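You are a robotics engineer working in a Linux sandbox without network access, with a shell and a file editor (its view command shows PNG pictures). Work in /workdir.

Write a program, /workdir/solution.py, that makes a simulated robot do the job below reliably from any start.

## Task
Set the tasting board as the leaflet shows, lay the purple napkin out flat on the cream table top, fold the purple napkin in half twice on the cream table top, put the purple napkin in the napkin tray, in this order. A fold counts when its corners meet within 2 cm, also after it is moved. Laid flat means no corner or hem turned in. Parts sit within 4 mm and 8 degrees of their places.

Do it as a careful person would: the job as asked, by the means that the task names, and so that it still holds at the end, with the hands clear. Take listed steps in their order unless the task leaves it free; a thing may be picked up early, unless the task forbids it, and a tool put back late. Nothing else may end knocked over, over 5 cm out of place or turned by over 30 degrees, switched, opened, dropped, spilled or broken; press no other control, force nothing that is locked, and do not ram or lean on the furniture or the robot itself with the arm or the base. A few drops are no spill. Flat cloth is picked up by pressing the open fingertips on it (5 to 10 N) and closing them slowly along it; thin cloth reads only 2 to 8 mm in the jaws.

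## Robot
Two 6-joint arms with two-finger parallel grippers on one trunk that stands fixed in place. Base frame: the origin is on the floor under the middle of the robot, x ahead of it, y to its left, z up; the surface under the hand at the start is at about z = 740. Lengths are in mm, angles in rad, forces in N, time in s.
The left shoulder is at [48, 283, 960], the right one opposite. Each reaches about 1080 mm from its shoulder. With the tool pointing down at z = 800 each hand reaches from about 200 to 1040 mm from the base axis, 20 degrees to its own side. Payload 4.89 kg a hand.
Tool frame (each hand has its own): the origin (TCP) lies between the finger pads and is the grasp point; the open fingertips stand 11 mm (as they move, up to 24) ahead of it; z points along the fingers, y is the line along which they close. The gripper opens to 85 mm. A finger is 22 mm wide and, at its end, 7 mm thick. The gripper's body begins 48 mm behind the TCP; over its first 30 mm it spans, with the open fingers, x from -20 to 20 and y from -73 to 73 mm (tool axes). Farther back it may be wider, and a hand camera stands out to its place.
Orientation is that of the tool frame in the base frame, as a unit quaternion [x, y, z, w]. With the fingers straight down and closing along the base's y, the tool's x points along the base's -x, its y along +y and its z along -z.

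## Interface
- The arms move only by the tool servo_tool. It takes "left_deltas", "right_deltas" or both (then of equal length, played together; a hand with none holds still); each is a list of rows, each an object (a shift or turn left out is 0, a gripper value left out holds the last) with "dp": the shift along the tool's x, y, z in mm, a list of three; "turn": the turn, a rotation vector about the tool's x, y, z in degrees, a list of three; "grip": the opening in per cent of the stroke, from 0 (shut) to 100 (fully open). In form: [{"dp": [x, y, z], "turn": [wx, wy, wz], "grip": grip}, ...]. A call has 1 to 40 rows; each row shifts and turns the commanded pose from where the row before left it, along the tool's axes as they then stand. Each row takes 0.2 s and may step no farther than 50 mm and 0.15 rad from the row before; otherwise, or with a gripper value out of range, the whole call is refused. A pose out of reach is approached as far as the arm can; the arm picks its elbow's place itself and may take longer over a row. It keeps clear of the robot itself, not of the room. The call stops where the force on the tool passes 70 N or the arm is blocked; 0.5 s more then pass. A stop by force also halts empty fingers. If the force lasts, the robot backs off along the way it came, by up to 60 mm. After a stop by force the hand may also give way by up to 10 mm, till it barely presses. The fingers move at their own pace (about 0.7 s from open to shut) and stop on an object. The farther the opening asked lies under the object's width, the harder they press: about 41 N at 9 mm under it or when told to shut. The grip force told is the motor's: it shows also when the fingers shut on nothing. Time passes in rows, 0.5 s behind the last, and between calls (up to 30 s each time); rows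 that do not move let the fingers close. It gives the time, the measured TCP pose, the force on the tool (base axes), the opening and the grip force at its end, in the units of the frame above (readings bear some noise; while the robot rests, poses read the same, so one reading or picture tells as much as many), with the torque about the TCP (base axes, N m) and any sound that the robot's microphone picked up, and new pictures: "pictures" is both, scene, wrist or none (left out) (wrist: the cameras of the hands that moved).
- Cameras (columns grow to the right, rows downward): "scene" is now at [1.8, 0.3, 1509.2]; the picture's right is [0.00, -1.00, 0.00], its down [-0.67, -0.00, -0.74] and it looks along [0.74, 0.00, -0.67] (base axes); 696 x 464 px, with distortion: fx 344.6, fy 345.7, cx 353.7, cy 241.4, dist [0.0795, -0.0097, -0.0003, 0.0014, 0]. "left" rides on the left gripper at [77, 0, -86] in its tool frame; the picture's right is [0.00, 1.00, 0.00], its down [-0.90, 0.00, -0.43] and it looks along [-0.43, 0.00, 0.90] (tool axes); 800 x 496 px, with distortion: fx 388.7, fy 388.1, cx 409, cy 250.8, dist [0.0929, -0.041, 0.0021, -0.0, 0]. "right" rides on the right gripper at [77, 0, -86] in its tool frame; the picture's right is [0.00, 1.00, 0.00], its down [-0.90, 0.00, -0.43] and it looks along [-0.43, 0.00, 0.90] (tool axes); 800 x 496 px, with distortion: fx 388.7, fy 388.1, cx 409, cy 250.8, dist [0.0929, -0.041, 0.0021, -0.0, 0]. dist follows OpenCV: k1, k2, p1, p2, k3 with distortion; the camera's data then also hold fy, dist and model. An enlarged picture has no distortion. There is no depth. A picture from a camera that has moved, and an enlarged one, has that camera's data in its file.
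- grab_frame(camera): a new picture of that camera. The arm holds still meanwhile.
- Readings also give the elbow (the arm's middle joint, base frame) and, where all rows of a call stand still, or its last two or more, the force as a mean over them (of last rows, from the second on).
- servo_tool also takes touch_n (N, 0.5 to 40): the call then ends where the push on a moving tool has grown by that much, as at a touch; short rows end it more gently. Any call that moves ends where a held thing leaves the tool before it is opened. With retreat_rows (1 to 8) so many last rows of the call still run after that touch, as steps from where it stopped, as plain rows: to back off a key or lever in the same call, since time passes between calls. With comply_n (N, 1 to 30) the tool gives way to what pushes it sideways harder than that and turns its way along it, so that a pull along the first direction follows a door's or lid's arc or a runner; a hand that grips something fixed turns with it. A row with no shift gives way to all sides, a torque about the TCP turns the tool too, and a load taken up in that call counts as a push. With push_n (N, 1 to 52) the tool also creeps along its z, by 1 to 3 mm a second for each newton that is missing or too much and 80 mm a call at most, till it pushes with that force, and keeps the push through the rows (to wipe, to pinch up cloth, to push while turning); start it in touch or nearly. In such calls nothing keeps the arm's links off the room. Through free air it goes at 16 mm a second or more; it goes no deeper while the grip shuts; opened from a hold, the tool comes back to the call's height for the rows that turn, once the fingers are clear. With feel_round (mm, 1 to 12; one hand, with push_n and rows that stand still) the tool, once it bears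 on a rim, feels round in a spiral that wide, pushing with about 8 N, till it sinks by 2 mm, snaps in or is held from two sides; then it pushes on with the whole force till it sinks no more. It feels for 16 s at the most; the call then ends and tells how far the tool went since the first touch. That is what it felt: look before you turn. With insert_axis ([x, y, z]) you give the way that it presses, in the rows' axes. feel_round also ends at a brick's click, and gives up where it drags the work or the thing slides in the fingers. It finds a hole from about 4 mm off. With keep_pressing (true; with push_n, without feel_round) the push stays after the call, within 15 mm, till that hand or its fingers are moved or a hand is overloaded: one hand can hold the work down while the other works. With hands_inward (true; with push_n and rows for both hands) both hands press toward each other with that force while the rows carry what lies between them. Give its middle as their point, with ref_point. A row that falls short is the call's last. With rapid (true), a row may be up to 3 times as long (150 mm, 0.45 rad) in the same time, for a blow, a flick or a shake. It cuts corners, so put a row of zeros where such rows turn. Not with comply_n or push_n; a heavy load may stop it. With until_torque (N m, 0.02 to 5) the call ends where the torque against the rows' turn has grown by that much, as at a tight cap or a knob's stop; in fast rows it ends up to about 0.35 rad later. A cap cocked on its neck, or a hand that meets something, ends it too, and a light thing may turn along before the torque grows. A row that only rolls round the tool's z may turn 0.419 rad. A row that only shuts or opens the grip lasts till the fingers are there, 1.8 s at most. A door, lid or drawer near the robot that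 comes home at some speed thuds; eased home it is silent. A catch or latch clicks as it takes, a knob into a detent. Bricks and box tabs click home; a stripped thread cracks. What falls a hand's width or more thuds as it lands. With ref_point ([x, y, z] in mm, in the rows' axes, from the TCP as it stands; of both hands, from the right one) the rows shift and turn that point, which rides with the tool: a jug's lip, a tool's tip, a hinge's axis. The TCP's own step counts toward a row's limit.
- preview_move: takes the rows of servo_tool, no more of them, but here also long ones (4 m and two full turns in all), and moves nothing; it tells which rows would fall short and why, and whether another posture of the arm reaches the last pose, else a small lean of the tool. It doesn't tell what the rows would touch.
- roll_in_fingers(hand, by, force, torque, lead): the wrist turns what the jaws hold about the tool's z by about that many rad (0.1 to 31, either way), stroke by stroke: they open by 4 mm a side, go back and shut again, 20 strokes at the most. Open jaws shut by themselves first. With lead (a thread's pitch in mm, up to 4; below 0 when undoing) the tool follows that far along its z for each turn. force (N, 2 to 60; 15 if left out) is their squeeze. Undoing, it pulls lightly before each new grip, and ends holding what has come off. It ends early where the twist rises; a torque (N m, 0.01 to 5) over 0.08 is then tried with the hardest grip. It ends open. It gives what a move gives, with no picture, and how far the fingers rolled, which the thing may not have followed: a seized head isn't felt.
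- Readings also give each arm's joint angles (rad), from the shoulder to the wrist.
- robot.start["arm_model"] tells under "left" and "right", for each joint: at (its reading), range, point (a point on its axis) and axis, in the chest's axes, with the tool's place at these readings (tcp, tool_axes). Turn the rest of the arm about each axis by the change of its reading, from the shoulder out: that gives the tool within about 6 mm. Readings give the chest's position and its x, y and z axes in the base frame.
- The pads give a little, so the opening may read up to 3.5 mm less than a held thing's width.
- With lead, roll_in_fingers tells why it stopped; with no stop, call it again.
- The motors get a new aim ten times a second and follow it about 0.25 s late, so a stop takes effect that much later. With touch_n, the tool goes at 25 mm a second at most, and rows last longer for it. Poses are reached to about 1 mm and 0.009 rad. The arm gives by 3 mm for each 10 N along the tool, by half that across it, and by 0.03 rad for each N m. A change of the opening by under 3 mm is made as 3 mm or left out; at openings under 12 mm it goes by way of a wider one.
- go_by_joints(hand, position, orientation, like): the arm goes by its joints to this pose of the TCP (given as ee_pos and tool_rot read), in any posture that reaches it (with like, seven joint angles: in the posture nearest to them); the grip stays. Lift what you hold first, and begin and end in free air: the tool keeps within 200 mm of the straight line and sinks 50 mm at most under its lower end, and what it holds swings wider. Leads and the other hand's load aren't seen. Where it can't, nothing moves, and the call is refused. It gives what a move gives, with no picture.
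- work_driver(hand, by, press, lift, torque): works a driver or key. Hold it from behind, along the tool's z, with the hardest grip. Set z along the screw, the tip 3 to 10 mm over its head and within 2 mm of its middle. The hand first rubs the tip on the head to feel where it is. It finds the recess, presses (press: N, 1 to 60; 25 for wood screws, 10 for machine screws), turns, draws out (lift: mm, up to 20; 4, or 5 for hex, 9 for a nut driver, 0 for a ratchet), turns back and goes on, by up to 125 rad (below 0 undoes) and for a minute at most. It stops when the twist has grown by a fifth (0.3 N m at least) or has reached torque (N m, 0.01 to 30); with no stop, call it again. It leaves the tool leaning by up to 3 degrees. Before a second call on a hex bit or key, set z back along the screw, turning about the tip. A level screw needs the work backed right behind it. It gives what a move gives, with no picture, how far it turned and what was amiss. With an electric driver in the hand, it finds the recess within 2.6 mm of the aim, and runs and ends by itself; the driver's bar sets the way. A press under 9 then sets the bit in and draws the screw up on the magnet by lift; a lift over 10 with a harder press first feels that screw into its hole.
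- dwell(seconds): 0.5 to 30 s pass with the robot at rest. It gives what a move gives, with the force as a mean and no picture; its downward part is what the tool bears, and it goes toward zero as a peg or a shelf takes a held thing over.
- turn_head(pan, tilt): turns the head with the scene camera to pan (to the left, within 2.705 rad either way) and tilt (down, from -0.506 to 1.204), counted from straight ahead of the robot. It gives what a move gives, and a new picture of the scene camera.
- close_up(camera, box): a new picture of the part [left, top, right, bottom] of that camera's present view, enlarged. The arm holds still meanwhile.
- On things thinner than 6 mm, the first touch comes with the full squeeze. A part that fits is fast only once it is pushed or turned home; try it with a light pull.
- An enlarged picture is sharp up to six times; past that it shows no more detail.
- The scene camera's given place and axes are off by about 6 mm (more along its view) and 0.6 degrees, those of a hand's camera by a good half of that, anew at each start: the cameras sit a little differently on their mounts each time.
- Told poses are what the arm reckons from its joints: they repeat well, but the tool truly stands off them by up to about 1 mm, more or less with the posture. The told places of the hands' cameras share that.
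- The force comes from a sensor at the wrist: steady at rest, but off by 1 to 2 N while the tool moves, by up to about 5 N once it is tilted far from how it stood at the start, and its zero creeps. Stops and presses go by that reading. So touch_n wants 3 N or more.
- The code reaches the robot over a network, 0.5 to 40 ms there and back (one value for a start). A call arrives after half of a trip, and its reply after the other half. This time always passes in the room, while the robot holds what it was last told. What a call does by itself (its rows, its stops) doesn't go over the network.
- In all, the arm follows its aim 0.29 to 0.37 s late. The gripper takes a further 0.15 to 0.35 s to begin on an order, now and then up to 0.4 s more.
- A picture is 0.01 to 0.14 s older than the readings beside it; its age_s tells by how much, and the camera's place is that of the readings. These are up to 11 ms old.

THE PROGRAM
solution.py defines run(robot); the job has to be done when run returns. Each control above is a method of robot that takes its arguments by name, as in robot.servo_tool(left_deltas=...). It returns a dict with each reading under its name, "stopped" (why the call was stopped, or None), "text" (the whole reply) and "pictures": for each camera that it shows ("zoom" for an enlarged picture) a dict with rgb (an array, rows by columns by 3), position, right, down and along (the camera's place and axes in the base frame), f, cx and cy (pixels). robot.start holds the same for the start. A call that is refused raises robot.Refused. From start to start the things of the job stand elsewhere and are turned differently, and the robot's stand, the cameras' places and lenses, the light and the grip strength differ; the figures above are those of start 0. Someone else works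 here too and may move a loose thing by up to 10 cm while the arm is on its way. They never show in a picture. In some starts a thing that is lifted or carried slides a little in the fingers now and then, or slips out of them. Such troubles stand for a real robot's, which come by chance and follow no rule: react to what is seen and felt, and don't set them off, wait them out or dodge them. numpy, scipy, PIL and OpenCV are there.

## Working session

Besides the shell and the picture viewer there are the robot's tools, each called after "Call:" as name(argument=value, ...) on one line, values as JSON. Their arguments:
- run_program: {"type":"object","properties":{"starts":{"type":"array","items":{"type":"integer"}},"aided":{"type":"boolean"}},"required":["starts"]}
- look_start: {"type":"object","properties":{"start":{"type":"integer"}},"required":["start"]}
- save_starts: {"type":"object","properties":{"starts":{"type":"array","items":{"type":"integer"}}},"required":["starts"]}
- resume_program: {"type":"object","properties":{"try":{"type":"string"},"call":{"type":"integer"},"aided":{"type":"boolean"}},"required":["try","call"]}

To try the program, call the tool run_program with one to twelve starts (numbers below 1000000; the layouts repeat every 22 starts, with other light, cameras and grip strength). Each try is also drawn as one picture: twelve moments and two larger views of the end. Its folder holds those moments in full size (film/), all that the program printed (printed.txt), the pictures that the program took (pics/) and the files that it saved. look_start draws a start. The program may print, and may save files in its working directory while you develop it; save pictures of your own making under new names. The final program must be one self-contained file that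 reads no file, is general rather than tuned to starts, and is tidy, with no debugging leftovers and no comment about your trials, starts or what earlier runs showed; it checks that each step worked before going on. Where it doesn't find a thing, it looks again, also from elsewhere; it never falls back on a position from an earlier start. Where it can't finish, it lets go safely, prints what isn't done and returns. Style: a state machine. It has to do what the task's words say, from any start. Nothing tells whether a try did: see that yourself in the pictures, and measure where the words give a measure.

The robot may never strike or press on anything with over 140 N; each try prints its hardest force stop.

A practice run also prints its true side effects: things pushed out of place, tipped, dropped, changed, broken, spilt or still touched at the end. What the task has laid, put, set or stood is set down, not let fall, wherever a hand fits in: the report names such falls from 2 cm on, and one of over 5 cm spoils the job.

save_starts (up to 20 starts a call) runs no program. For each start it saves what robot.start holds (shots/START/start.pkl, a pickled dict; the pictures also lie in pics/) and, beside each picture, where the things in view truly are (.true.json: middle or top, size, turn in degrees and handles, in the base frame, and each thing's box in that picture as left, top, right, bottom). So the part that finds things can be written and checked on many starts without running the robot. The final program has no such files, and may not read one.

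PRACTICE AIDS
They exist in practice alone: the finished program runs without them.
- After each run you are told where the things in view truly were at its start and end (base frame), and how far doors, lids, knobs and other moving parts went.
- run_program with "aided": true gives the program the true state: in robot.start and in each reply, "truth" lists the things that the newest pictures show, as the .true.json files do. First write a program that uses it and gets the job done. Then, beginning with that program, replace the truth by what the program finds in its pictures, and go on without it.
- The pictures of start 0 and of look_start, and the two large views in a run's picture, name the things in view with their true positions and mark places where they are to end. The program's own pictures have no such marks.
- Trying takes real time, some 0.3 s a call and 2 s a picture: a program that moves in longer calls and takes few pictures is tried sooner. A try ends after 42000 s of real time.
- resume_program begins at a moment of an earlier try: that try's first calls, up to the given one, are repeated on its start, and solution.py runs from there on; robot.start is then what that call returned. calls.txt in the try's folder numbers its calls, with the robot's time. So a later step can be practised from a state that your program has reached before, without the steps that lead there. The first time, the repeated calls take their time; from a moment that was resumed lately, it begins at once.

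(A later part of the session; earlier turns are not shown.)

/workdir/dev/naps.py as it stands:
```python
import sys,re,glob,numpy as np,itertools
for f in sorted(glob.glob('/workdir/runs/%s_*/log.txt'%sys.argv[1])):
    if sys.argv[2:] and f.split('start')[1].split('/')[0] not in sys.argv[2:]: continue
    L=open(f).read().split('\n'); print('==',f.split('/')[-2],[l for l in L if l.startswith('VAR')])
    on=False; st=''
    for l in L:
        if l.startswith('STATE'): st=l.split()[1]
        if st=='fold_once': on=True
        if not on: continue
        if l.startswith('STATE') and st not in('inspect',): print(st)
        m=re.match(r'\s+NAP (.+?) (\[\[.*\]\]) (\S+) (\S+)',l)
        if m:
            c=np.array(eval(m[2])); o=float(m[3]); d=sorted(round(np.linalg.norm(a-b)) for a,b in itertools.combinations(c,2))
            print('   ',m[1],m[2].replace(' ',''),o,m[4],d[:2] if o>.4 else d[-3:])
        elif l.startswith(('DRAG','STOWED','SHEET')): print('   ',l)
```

```bash
cd /workdir; for s in 0 191; do echo == $s; grep -n 'RIGID STUCK' runs/026_start$s/log.txt; awk '/STATE set_sign/{n++} {a[NR]=$0} /RIGID STUCK/{for(i=1;i<=NR;i++) if(a[i]~/STATE lost/){for(j=i-34;j<=i+5;j++) print a[j]; print "..."}; exit}' runs/026_start$s/log.txt | cut -c1-200; done
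```

```text
== 0
299:RIGID STUCK not found: yellow sign
 #103 t182.7 w533 r[781.4, -217.0, 804.6] F[0.4, 0.1, 0.1] w4.8 g38 
 #104 t184.8 w540 r[781.2, -216.8, 873.7] F[0.4, 0.1, -0.1] w4.8 g38 
 #105 t188.5 w551 r[674.9, -540.7, 877.6] F[1.0, 0.2, 0.3] w4.8 g38 
 #106 t189.4 w554 r[675.1, -540.4, 877.5] F[1.2, 0.2, 0.1] w4.8 g38 pictures 
board Fit(pose=array([ 642.7, -501.2,  269.9,   -0.9]), support=np.float64(0.8544776119402985), count=np.int64(268)) [ 642.7 -501.6  269.9]
 #107 t190.9 w559 r[668.4, -530.5, 827.4] F[0.5, 0.1, 0.7] w4.8 g38 
 #108 t191.8 w562 r[668.1, -531.6, 828.6] F[0.3, -0.1, 0.3] w4.8 g39 
 #109 t194.9 w570 r[668.1, -531.5, 803.8] F[0.5, -0.1, 0.9] w4.8 g38 touch_n stopped in row 12 (right hand): the force on the tool changed by as mu
TOP -0.2
 #110 t195.8 w574 r[667.9, -531.4, 806.6] F[0.6, -0.2, 0.5] w4.8 g38 
 #111 t196.6 w578 r[667.9, -531.3, 806.7] F[0.4, -0.1, 0.8] w4.8 g38 pictures 
slot 20.3 -0.2 sign 11.5 0.39
 #112 t197.6 w581 r[674.9, -537.9, 806.2] F[-0.1, 0.5, 0.6] w4.8 g38 
 #113 t198.5 w584 r[675.7, -538.0, 807.3] F[0.2, 0.5, 0.3] w4.8 g38 
 #114 t200.2 w591 r[675.8, -537.9, 803.1] F[0.2, 0.3, 1.1] w4.8 g38 touch_n stopped in row 6 (right hand): the force on the tool changed by as muc
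SINK (0, 0) 9.3 [ 0.5 -0. ]
 #115 t201.0 w594 r[675.7, -538.1, 806.7] F[0.2, 0.3, 0.7] w4.8 g38 
 #116 t201.9 w597 r[675.0, -537.8, 806.9] F[0.4, 0.1, 0.3] w4.8 g38 
 #117 t204.8 w607 r[674.7, -537.9, 793.7] F[0.6, 0.4, 1.1] w4.8 g38 touch_n stopped in row 12 (right hand): the force on the tool changed by as mu
SINK (0, 0.7) -0.1 [-0.6 -0. ]
 #118 t206.0 w611 r[674.7, -537.8, 793.7] F[0.3, 0.8, 0.9] w24.0 g0 
 #119 t207.5 w616 r[674.6, -537.6, 845.5] F[0.3, 0.0, 0.4] w24.0 g0 
STATE next_on_board
STATE set_sign
 #120 t211.2 w624 r[753.7, -278.4, 894.7] F[0.1, -0.4, 0.8] w84.8 g0 
 #121 t212.1 w627 r[753.8, -278.4, 894.5] F[0.2, -0.2, 0.6] w84.8 g0 pictures 
holder Fit(pose=array([ 779. , -308.1,  -90.9]), support=np.float64(0.9473684210526315), count=np.int64(152))
signscore yellow 0.89
 #122 t215.6 w635 r[778.9, -278.3, 839.2] F[0.0, 0.0, 0.9] w24.0 g0 
 #123 t218.2 w642 r[779.5, -277.7, 790.1] F[0.4, 0.1, 0.8] w24.0 g0 touch_n 
 #124 t219.9 w647 r[779.5, -277.7, 790.0] F[0.4, 0.0, 0.6] w4.8 g38 
 #125 t221.2 w652 r[779.9, -277.5, 804.1] F[0.6, -0.1, 0.2] w4.8 g38 
 #126 t222.3 w657 r[779.9, -277.9, 822.1] F[0.6, 0.1, 0.4] w4.8 g38 
 #127 t225.8 w671 r[694.3, -554.2, 877.5] F[0.5, 0.4, 0.4] w0.0 g32 stopped in row 15 (right hand): the held thing left the tool; the comm heard: thud
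STATE lost
 #128 t227.4 w675 r[694.2, -554.5, 877.5] F[0.3, 0.6, 0.7] w49.6 g0 
 #129 t228.7 w678 r[694.0, -554.4, 917.8] F[0.1, 0.4, 0.4] w49.6 g0 
STATE survey
 #130 t232.2 w686 r[560.2, -470.2, 1024.0] F[0.6, -0.1, 0.4] w49.6 g0 
 #131 t233.9 w691 l[659.8, 469.6, 1053.9] F[-0.9, -0.8, -0.2] w85.1 g0 
...
== 191
286:RIGID STUCK not found: green sign
signscore red 0.87
 #77 t140.2 w415 r[875.8, -249.0, 838.4] F[-0.1, 0.4, -0.2] w24.4 g0 
 #78 t142.8 w422 r[875.0, -248.5, 790.2] F[0.3, 0.2, 0.0] w24.4 g0 touch_n 
 #79 t144.2 w427 r[875.0, -248.5, 790.2] F[0.1, 0.3, 0.2] w4.7 g38 
 #80 t145.4 w432 r[874.8, -248.5, 804.0] F[0.1, 0.3, -0.3] w4.7 g37 
 #81 t147.4 w440 r[874.5, -248.7, 873.6] F[0.1, 0.0, -0.6] w4.7 g38 
 #82 t154.7 w465 r[608.8, -515.0, 872.7] F[0.1, 0.4, -0.2] w4.7 g38 
 #83 t155.5 w470 r[609.1, -515.2, 872.2] F[0.1, 0.1, 0.2] w4.7 g38 pictures 
board Fit(pose=array([ 640.3, -399.4,   89.8,    0.7]), support=np.float64(0.9173913043478261), count=np.int64(230)) [ 640.3 -399.8   89.8]
 #84 t156.8 w475 r[614.5, -520.6, 829.0] F[0.0, -0.2, 0.0] w4.7 g38 
 #85 t157.6 w478 r[614.6, -519.5, 827.8] F[-0.3, 0.0, -0.2] w4.7 g38 
 #86 t160.6 w490 r[614.5, -520.7, 804.3] F[-0.1, 0.3, 0.8] w4.7 g38 touch_n stopped in row 12 (right hand): the force on the tool changed by as mu
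TOP 0.3
 #87 t161.4 w493 r[614.6, -520.7, 807.2] F[0.1, 0.1, -0.2] w4.7 g38 
 #88 t162.2 w497 r[614.6, -520.7, 807.1] F[-0.1, 0.0, 0.0] w4.7 g38 pictures 
slot 22.0 -0.2 sign 9.5 0.59
 #89 t163.1 w500 r[606.9, -510.3, 806.9] F[0.1, 0.2, -0.4] w4.7 g38 
 #90 t163.9 w503 r[607.8, -509.9, 806.9] F[-0.2, -0.1, 0.0] w4.7 g37 
 #91 t166.9 w512 r[607.6, -509.9, 794.2] F[-0.2, 0.0, 0.1] w4.7 g38 touch_n stopped in row 12 (right hand): the force on the tool changed by as mu
SINK (0, 0) -0.1 [0.3 0.6]
 #92 t168.3 w517 r[607.6, -510.0, 794.2] F[0.1, -0.1, -0.1] w23.9 g0 
 #93 t169.8 w520 r[607.4, -510.0, 846.4] F[0.0, 0.1, -0.4] w23.9 g0 
STATE next_on_board
STATE set_sign
 #94 t173.2 w529 r[841.1, -303.4, 894.5] F[-0.3, 0.2, -0.3] w85.3 g0 
 #95 t174.0 w532 r[841.2, -303.7, 894.3] F[0.0, -0.1, -0.5] w85.3 g0 pictures 
holder Fit(pose=array([ 879.1, -219. ,  -98.2]), support=np.float64(0.8571428571428571), count=np.int64(154))
signscore green 0.87
 #96 t177.5 w540 r[865.9, -307.7, 839.5] F[-0.2, 0.0, 0.5] w23.9 g0 
 #97 t180.1 w546 r[867.0, -307.5, 789.1] F[0.0, 0.1, 0.3] w23.9 g0 touch_n 
 #98 t181.3 w549 r[867.0, -307.6, 790.1] F[0.3, 0.3, 0.1] w4.7 g38 
 #99 t182.5 w553 r[866.2, -307.7, 803.6] F[0.0, 0.0, -0.2] w4.7 g38 
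 #100 t183.5 w557 r[866.7, -307.9, 822.4] F[0.2, -0.1, -0.1] w4.7 g38 
 #101 t189.0 w579 r[606.3, -436.4, 878.5] F[-0.2, 0.0, -0.1] w0.0 g31 stopped in row 25 (right hand): the held thing left the tool; the comm
STATE lost
 #102 t190.6 w583 r[606.3, -436.6, 878.3] F[-0.3, 0.0, -0.2] w50.4 g0 
 #103 t191.8 w585 r[606.0, -436.4, 918.1] F[-0.3, -0.3, -0.3] w50.4 g0 
STATE survey
 #104 t195.3 w594 r[560.2, -469.8, 1023.6] F[0.1, 0.2, -0.1] w50.4 g0 
 #105 t196.9 w598 l[660.1, 469.7, 1053.8] F[-0.8, -0.7, -0.3] w85.3 g0 
...
```

```bash
cd /workdir; for d in runs/01[89]_* runs/02[0-6]_*; do [ -f $d/log.txt ] || continue; n=$(grep -c '^STATE set_' $d/log.txt); [ $n -gt 0 ] || continue; echo "$(basename $d) sets=$n lost=$(grep -c 'STATE lost' $d/log.txt) surveys=$(grep -c 'STATE survey' $d/log.txt) TOP: $(grep '^TOP' $d/log.txt | awk '{printf "%d ",$2}') CUP: $(grep '^CUP short' $d/log.txt | awk '{printf "%d ",$3}')"; done
```

```text
018_start0 sets=8 lost=0 surveys=1 TOP:  CUP: 0 0 0 0 
019_start118 sets=12 lost=0 surveys=5 TOP:  CUP: 0 0 0 0 
019_start142 sets=8 lost=0 surveys=1 TOP:  CUP: 0 0 0 0 
019_start168 sets=9 lost=0 surveys=2 TOP:  CUP: 8 0 0 0 
019_start191 sets=8 lost=0 surveys=1 TOP:  CUP: 0 0 0 0 
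019_start216 sets=8 lost=0 surveys=2 TOP:  CUP: 0 0 0 0 
019_start221 sets=8 lost=0 surveys=1 TOP:  CUP: 0 0 0 0 
019_start24 sets=8 lost=0 surveys=2 TOP:  CUP: 8 0 0 0 
019_start254 sets=8 lost=0 surveys=2 TOP:  CUP: 0 0 0 0 
019_start271 sets=8 lost=0 surveys=1 TOP:  CUP: 8 0 0 0 
019_start47 sets=9 lost=0 surveys=2 TOP:  CUP: 0 5 0 9 
019_start70 sets=11 lost=0 surveys=5 TOP:  CUP: 0 0 0 0 
019_start94 sets=18 lost=2 surveys=12 TOP:  CUP: 0 0 
023_start0 sets=2 lost=0 surveys=1 TOP:  CUP: 
023_start142 sets=8 lost=0 surveys=1 TOP:  CUP: 9 9 0 0 
023_start168 sets=8 lost=0 surveys=1 TOP:  CUP: 0 0 0 8 
023_start221 sets=8 lost=0 surveys=1 TOP:  CUP: 8 0 0 0 
023_start24 sets=2 lost=0 surveys=1 TOP:  CUP: 
023_start271 sets=2 lost=0 surveys=1 TOP:  CUP: 
023_start31 sets=11 lost=0 surveys=4 TOP:  CUP: 1 0 0 0 
023_start47 sets=2 lost=0 surveys=1 TOP:  CUP: 
023_start70 sets=11 lost=0 surveys=7 TOP:  CUP: 8 0 0 8 
023_start94 sets=9 lost=1 surveys=2 TOP:  CUP: 0 10 0 8 
024_start142 sets=8 lost=0 surveys=1 TOP: 4 0 4 -1 0  CUP: 7 0 0 0 
024_start168 sets=8 lost=0 surveys=1 TOP: 0 0 0 0 0  CUP: 0 0 0 9 
024_start221 sets=8 lost=0 surveys=1 TOP: 0 0 0 0 0  CUP: 8 0 0 0 
024_start24 sets=8 lost=0 surveys=1 TOP: 0 0 0 0  CUP: 0 0 0 0 
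024_start271 sets=8 lost=0 surveys=1 TOP: 0 0 0 0  CUP: 0 0 0 0 
024_start31 sets=9 lost=1 surveys=3 TOP: 0 0 5 5 -1  CUP: 0 0 0 7 
024_start41 sets=8 lost=0 surveys=2 TOP: 0 0 0 0 0  CUP: 1 0 1 8 
024_start47 sets=8 lost=0 surveys=1 TOP: 0 0 0 0 0  CUP: 0 0 0 9 
024_start70 sets=8 lost=0 surveys=1 TOP: 0 0 0 0  CUP: 0 0 0 0 
024_start94 sets=8 lost=0 surveys=2 TOP: 0 0 9 6 0  CUP: 8 0 0 0 
026_start0 sets=4 lost=1 surveys=2 TOP: 0 0 0  CUP: 
026_start168 sets=8 lost=0 surveys=1 TOP: 0 0 0 0 0  CUP: 0 1 0 8 
026_start191 sets=2 lost=1 surveys=3 TOP: 0  CUP: 
026_start27 sets=8 lost=0 surveys=2 TOP: 0 4 24 0  CUP: 0 0 0 0 
026_start271 sets=8 lost=0 surveys=1 TOP: 0 0 0 0 0 0  CUP: 0 0 0 0 
026_start30 sets=8 lost=0 surveys=2 TOP: 0 0 0 0 3  CUP: 0 0 0 3 
026_start33 sets=8 lost=0 surveys=1 TOP: 0 0 0 0  CUP: 0 0 0 0 
026_start34 sets=8 lost=0 surveys=1 TOP: 0 0 0 0  CUP: 0 0 0 0 
026_start35 sets=8 lost=0 surveys=2 TOP: 0 0 0 0  CUP: 0 0 0 0 
026_start38 sets=8 lost=0 surveys=1 TOP: 0 0 0 0 0 0 11 0  CUP: 11 0 0 7 
026_start39 sets=8 lost=1 surveys=2 TOP: 10 0 0 0  CUP: 0 0 0 0 
026_start40 sets=9 lost=0 surveys=2 TOP: 0 0 0 0  CUP: 0 0 0 0 
```

```bash
cd /workdir; python3 dev/naps.py 026 35 38 39 40 0 271 168 | grep -v -E 'SHEET|scooped|over' | awk '/^stow/{p=1} /^==/{p=0; print} p||/DRAG/'; grep -E 'STATE|SHEET|HEM|NAP look' runs/026_start191/log.txt | awk '/make_room/{p=1} p' | cut -c1-120 | head -90
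```

```text
    DRAG [ 0.6 -1. ] far [847. 849.] depth [16.7 15.6]
    DRAG [0.1 4.5] far [848.  840.7] depth [15.7 15.2]
stow
    look [[683,3,741],[678,1,744],[686,3,744],[682,5,742]] 0.25 755.0 [6, 6, 8]
    in tray [[796,308,746],[786,283,749],[792,281,748],[788,284,746]] 0.24 775.0 [25, 27, 27]
check_tray
    look [[795,308,746],[784,282,749],[791,281,749],[787,284,746]] 0.25 772.0 [25, 27, 28]
    STOWED [148.7 138.3] [151.7 147.6] 5.66 1.61 [-3.2 -6.6] -24.78
tidy_up
fold_once
    look [[553,139,726],[557,-151,733],[842,-156,743],[840,125,757]] 0.96 757.0 [281, 285]
    DRAG [0.1 0. ] far [844.3 842.1] depth [16.9 14. ]
    look [[850,131,748],[835,-152,746],[844,-156,741],[852,130,747]] 0.5 754.0 [2, 11]
turn_strip
    look [[592,-4,747],[878,-15,746],[883,-7,741],[595,0,746]] 0.51 750.0 [5, 11]
fold_again
    look [[549,-7,746],[838,-5,746],[842,3,741],[553,-4,745]] 0.5 750.0 [5, 10]
    DRAG [ 5.2 -0.4] far [835.9 846.3] depth [13.2 15.2]
    look [[847,2,745],[839,-3,744],[842,4,741],[840,5,746]] 0.26 764.0 [8, 8, 9]
stow
    look [[680,3,745],[671,-2,744],[675,5,741],[672,6,746]] 0.24 759.0 [9, 9, 10]
    in tray [[965,347,746],[950,345,747],[955,352,746],[960,354,748]] 0.24 778.0 [11, 13, 15]
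check_tray
    look [[962,349,746],[947,347,747],[952,354,746],[957,355,748]] 0.26 766.0 [11, 13, 15]
    STOWED [147.9 153.4] [157.5 150.9] 10.02 3.84 [1.6 3. ] -23.25
tidy_up
fold_once
    look [[551,-147,722],[837,-141,745],[836,151,741],[542,144,730]] 0.98 745.0 [287, 291]
    look [[553,-147,733],[844,-137,745],[838,156,741],[543,144,739]] 1.0 746.0 [291, 291]
    DRAG [ 9.2 -2.3] far [838.2 844.8] depth [15.9 16.8]
    DRAG [ 6.  -1.1] far [847.4 842.5] depth [15.9 16.8]
    look [[838,-143,743],[841,-137,742],[858,155,741],[860,151,742]] 0.52 751.0 [5, 7]
turn_strip
    look [[884,-1,743],[878,2,741],[586,9,741],[589,8,742]] 0.51 748.0 [3, 7]
fold_again
    look [[846,-3,743],[840,0,741],[551,1,730],[551,1,736]] 0.5 748.0 [6, 7]
    DRAG [-1.8  0. ] far [846.5 843.6] depth [17.4 19.1]
    look [[846,-7,742],[841,-5,741],[856,-3,744],[856,0,741]] 0.26 756.0 [12, 15, 16]
stow
    look [[676,0,741],[670,2,741],[685,5,745],[685,7,741]] 0.26 756.0 [11, 16, 16]
    in tray [[837,434,746],[829,431,746],[849,448,749],[846,450,746]] 0.25 775.0 [19, 25, 26]
check_tray
    look [[834,431,746],[826,428,746],[846,445,749],[843,448,746]] 0.26 771.0 [19, 26, 26]
    STOWED [154.5 158.6] [151.7 144.4] 6.48 18.51 [-2.   2.4] -21.89
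tidy_up
fold_once
    look [[552,77,730],[554,-210,745],[842,-218,741],[843,70,741]] 0.97 745.0 [287, 288]
    DRAG [2.5 7.8] far [845.3 839.3] depth [15.3 15. ]
    look [[851,67,741],[837,-221,741],[848,-218,741],[848,68,741]] 0.5 752.0 [3, 11]
turn_strip
    look [[586,-24,741],[876,-38,741],[874,-27,741],[584,-27,741]] 0.5 748.0 [4, 11]
fold_again
    look [[553,-27,734],[841,-35,741],[839,-24,741],[553,-30,731]] 0.5 748.0 [4, 11]
    DRAG [5.8 0.7] far [841.2 844.1] depth [15.5 15.6]
    look [[850,-24,741],[852,-35,741],[850,-26,741],[848,-26,745]] 0.26 753.0 [9, 11, 11]
stow
    look [[683,-22,741],[686,-33,741],[683,-24,741],[681,-24,745]] 0.26 747.0 [9, 11, 11]
    in tray [[878,217,745],[816,229,746],[945,268,746],[941,268,749]] 0.26 788.0 [84, 131, 135]
check_tray
    look [[878,217,745],[816,228,746],[945,270,746],[940,270,749]] 0.26 788.0 [85, 131, 136]
    STOWED [131.2 166.9] [181.9  95.1] 14.19 49.16 [ 3.7 -9.3] 23.28
check_tray
    look [[878,217,746],[813,229,746],[938,278,746],[932,278,752]] 0.27 783.0 [86, 129, 134]
    STOWED [131.  142.5] [179.8 113.6] 9.33 55.36 [-1.1 -1.7] 17.64
check_tray
    look [[878,217,746],[813,229,746],[938,279,746],[932,279,752]] 0.27 782.0 [86, 129, 135]
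    STOWED [130.2 137.5] [179.9 116.2] 8.57 56.11 [-0.9 -2.2] 17.69
check_tray
    look [[878,217,746],[813,229,746],[938,279,746],[933,280,752]] 0.27 782.0 [86, 131, 135]
    STOWED [131.2 137.5] [180.4 116. ] 9.3 56.01 [-0.5 -1.8] 17.26
check_tray
    look [[878,217,746],[813,230,746],[938,279,746],[933,280,752]] 0.27 782.0 [86, 130, 134]
    STOWED [130.6 133.1] [179.7 118.9] 8.38 57.13 [-0.4 -1.9] 17.48
check_tray
    look [[878,217,746],[813,230,746],[938,280,746],[932,282,751]] 0.27 782.0 [87, 130, 135]
    STOWED [132.9 134.3] [180.8 118.3] 8.96 55.18 [ 0.2 -1.8] 16.34
check_tray
fold_once
    look [[551,177,729],[554,-111,742],[842,-110,741],[837,177,741]] 0.95 746.0 [286, 287]
    DRAG [6.6 1.3] far [836.8 841. ] depth [14.5 16.2]
    look [[851,168,741],[834,-115,741],[844,-111,741],[848,176,741]] 0.5 752.0 [9, 11]
turn_strip
    look [[877,31,741],[590,34,741],[594,25,741],[883,34,741]] 0.5 752.0 [7, 10]
fold_again
    look [[838,19,741],[552,37,734],[556,28,733],[844,22,741]] 0.51 751.0 [7, 10]
    DRAG [1.7 7.5] far [843.6 837.2] depth [15.8 14.9]
    look [[845,20,741],[845,31,746],[837,19,747],[849,22,741]] 0.26 755.0 [12, 14, 14]
stow
    look [[682,23,741],[682,34,746],[674,22,748],[686,25,741]] 0.24 755.0 [12, 14, 15]
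    in tray [[948,339,747],[942,347,750],[943,338,751],[948,345,746]] 0.23 773.0 [9, 10, 10]
check_tray
    look [[947,339,747],[941,346,750],[942,337,751],[947,344,746]] 0.25 767.0 [9, 10, 10]
    STOWED [139.9 138.4] [150.  153.6] 6.25 7.24 [ 2.5 -1.2] -27.15
tidy_up
fold_once
    look [[553,147,727],[557,-144,734],[844,-149,741],[840,139,741]] 0.97 746.0 [287, 287]
    DRAG [5.2 1.6] far [839.3 843.3] depth [13.3 16.2]
    look [[850,139,742],[839,-149,742],[850,-150,741],[846,138,741]] 0.5 754.0 [4, 11]
turn_strip
    look [[589,5,742],[879,-10,743],[881,-1,741],[590,1,741]] 0.5 751.0 [4, 9]
fold_again
    look [[553,4,737],[843,-3,743],[845,7,741],[555,0,735]] 0.51 751.0 [5, 10]
    DRAG [3.7 0. ] far [840.7 846.2] depth [14.3 14.9]
    look [[844,10,742],[843,-2,742],[844,7,741],[842,6,744]] 0.26 756.0 [8, 9, 12]
stow
    look [[683,8,742],[681,-4,742],[683,6,741],[680,4,744]] 0.25 753.0 [8, 10, 12]
    in tray [[835,430,746],[832,411,747],[834,420,746],[833,426,747]] 0.24 772.0 [10, 15, 19]
check_tray
    look [[832,429,746],[828,411,747],[829,419,746],[829,426,747]] 0.26 765.0 [10, 15, 18]
    STOWED [141.2 152. ] [156.8 148.5] 11.21 3.99 [ 0.3 -0.5] -24.39
tidy_up
fold_once
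    look [[846,88,741],[842,-202,741],[561,-210,729],[554,80,732]] 0.98 749.0 [281, 290]
    DRAG [ 5.9 -2.3] far [845.7 845. ] depth [14.6 14.2]
    look [[854,90,741],[852,-201,741],[849,-204,753],[852,80,743]] 0.49 755.0 [10, 13]
turn_strip
    look [[584,-24,741],[878,-26,741],[880,-29,753],[592,-26,742]] 0.51 754.0 [8, 13]
fold_again
    look [[551,-26,734],[843,-30,741],[845,-33,753],[558,-27,739]] 0.49 754.0 [9, 13]
    DRAG [-0.4  0.4] far [846.4 844.8] depth [14.8 17.5]
    look [[857,-28,745],[848,-32,741],[852,-31,741],[853,-29,744]] 0.26 758.0 [7, 7, 11]
stow
    look [[681,-21,745],[674,-26,741],[678,-25,741],[678,-23,744]] 0.25 747.0 [6, 6, 9]
    in tray [[792,325,750],[794,314,746],[792,315,746],[792,322,749]] 0.24 779.0 [9, 11, 12]
check_tray
    look [[789,325,750],[791,314,746],[789,315,746],[789,322,749]] 0.26 759.0 [9, 11, 12]
    STOWED [147.3 146.7] [155.  148.4] 6.64 1.73 [1.6 0.5] -26.39
tidy_up
tidy_up
STATE make_room
STATE make_room
STATE inspect
   NAP look [[837, 169, 741], [811, 80, 740], [713, 22, 749], [675, 204, 741]] 0.3 791.0
SHEET [218.5 168.8] [142.3 148.4] 44.02 71.43 area 0.3
STATE spread
HEM [675.4 204.2] [712.6  25.3] 240
STATE straighten_hem
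STATE inspect
   NAP look [[816, 183, 741], [826, 8, 742], [596, -151, 741], [590, 127, 741]] 0.61 792.0
SHEET [223.7 307. ] [167.9 294.7] 14.81 41.67 area 0.63
STATE spread
HEM [591. 127.] [ 596.8 -147.2] 281
STATE straighten_hem
STATE inspect
   NAP look [[817, 183, 741], [826, 8, 742], [592, -144, 741], [586, 140, 741]] 0.64 792.0
SHEET [226.2 300.5] [170.1 301.3] 12.92 36.4 area 0.65
STATE spread
HEM [587.  140.3] [ 594.  -141.3] 285
STATE lay_out
STATE inspect
   NAP look [[607, 166, 741], [606, -127, 742], [876, -131, 763], [852, 142, 756]] 0.85 767.0
SHEET [263.5 284.8] [274.4 292.8] 3.31 35.42 area 0.89
STATE spread
HEM [608.5 166.3] [ 607.4 -124.2] 293
STATE lay_out
STATE inspect
   NAP look [[880, 140, 745], [877, -139, 757], [586, -153, 745], [589, 138, 747]] 0.94 767.0
SHEET [294.  305.8] [283.4 294. ] 5.64 57.89 area 0.99
STATE spread
HEM [590.4 139.1] [ 588.7 -151.3] 292
STATE lay_out
STATE inspect
   NAP look [[588, 151, 741], [590, -144, 741], [862, -139, 751], [881, 131, 741]] 0.93 766.0
SHEET [291.5 286.7] [279.1 294.5] 5.16 30.27 area 0.97
STATE spread
HEM [589.8 150.8] [ 591.9 -141.2] 294
STATE lay_out
STATE inspect
   NAP look [[884, 139, 747], [878, -139, 762], [594, -154, 741], [591, 136, 743]] 0.93 767.0
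SHEET [296.5 303.2] [284.8 294.7] 3.76 46.15 area 0.98
STATE spread
HEM [591.6 135.7] [ 594.9 -151.1] 289
STATE lay_out
STATE inspect
   NAP look [[586, 146, 741], [593, -150, 741], [858, -145, 747], [828, 140, 749]] 0.91 756.0
SHEET [266.6 290.6] [286.  294.5] 6.69 27.78 area 0.93
STATE spread
HEM [588.2 144.9] [ 594.8 -146.9] 294
STATE lay_out
STATE inspect
   NAP look [[885, 140, 748], [878, -139, 760], [588, -154, 741], [590, 140, 743]] 0.95 767.0
SHEET [298.7 305.1] [285.5 296.8] 3.63 45.61 area 0.99
STATE spread
HEM [590.9 139.8] [ 590.4 -151.4] 293
STATE lay_out
STATE inspect
   NAP look [[587, 150, 741], [590, -145, 741], [855, -144, 746], [829, 144, 749]] 0.89 755.0
SHEET [267.  287.3] [287.4 296.1] 3.88 29.14 area 0.92
STATE spread
HEM [589.5 149.6] [ 592.6 -142.3] 294
STATE lay_out
STATE inspect
   NAP look [[885, 140, 750], [877, -140, 756], [585, -151, 741], [590, 143, 743]] 0.96 767.0
SHEET [299.3 305. ] [286.2 295.7] 3.16 59.77 area 1.0
STATE spread
HEM [591.1 143. ] [ 587.7 -148.4] 293
STATE lay_out
STATE inspect
   NAP look [[592, 153, 741], [591, -143, 741], [858, -145, 751], [886, 135, 741]] 0.93 768.0
SHEET [292.6 287.9] [283.7 295.8] 5.7 33.62 area 0.97
STATE spread
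HEM [593.  151.9] [ 592.8 -139.6] 293
STATE lay_out
STATE inspect
   NAP look [[881, 140, 752], [875, -142, 759], [584, -152, 741], [587, 142, 743]] 0.95 768.0
SHEET [301.5 304. ] [290.9 294.8] 5.01 39.92 area 1.0
STATE spread
HEM [587.7 142.2] [ 586.1 -148.6] 293
STATE lay_out
STATE inspect
   NAP look [[592, 149, 741], [593, -146, 741], [861, -145, 750], [887, 132, 741]] 0.92 767.0
SHEET [293.4 288.1] [280.8 296.6] 7.68 38.74 area 0.97
STATE spread
HEM [593.7 148.4] [ 595.4 -143.4] 294
STATE lay_out
STATE inspect
   NAP look [[882, 140, 754], [878, -141, 758], [590, -153, 741], [589, 140, 744]] 0.95 767.0
SHEET [302.4 302.7] [288.7 294.8] 3.12 42.66 area 0.99
STATE spread
```

```bash
cd /workdir; ls; wc -l src/*.py; cat dev/build.sh; ls runs | tail -20
```

```text
__pycache__
dev
pics
runs
shots
solution.py
src
src_024
src_026
start0
  112 src/a_head.py
  184 src/b_see.py
  211 src/c_find.py
  136 src/c_look.py
  184 src/d_arm.py
   59 src/e_plan.py
  551 src/f_job.py
  433 src/g_cloth.py
   39 src/z_run.py
 1909 total
#!/bin/bash
# build.sh [experiment files...] ; no argument: the final program
cd /workdir
if [ $# -eq 0 ]; then cat src/*.py | grep -v '#DBG' > solution.py; else cat src/*.py dev/dbg.py "$@" > solution.py; fi
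python3 -m py_compile solution.py && wc -l solution.py
024_start24
024_start271
024_start31
024_start41
024_start47
024_start70
024_start94
025_start17
026_start0
026_start168
026_start191
026_start27
026_start271
026_start30
026_start33
026_start34
026_start35
026_start38
026_start39
026_start40
```

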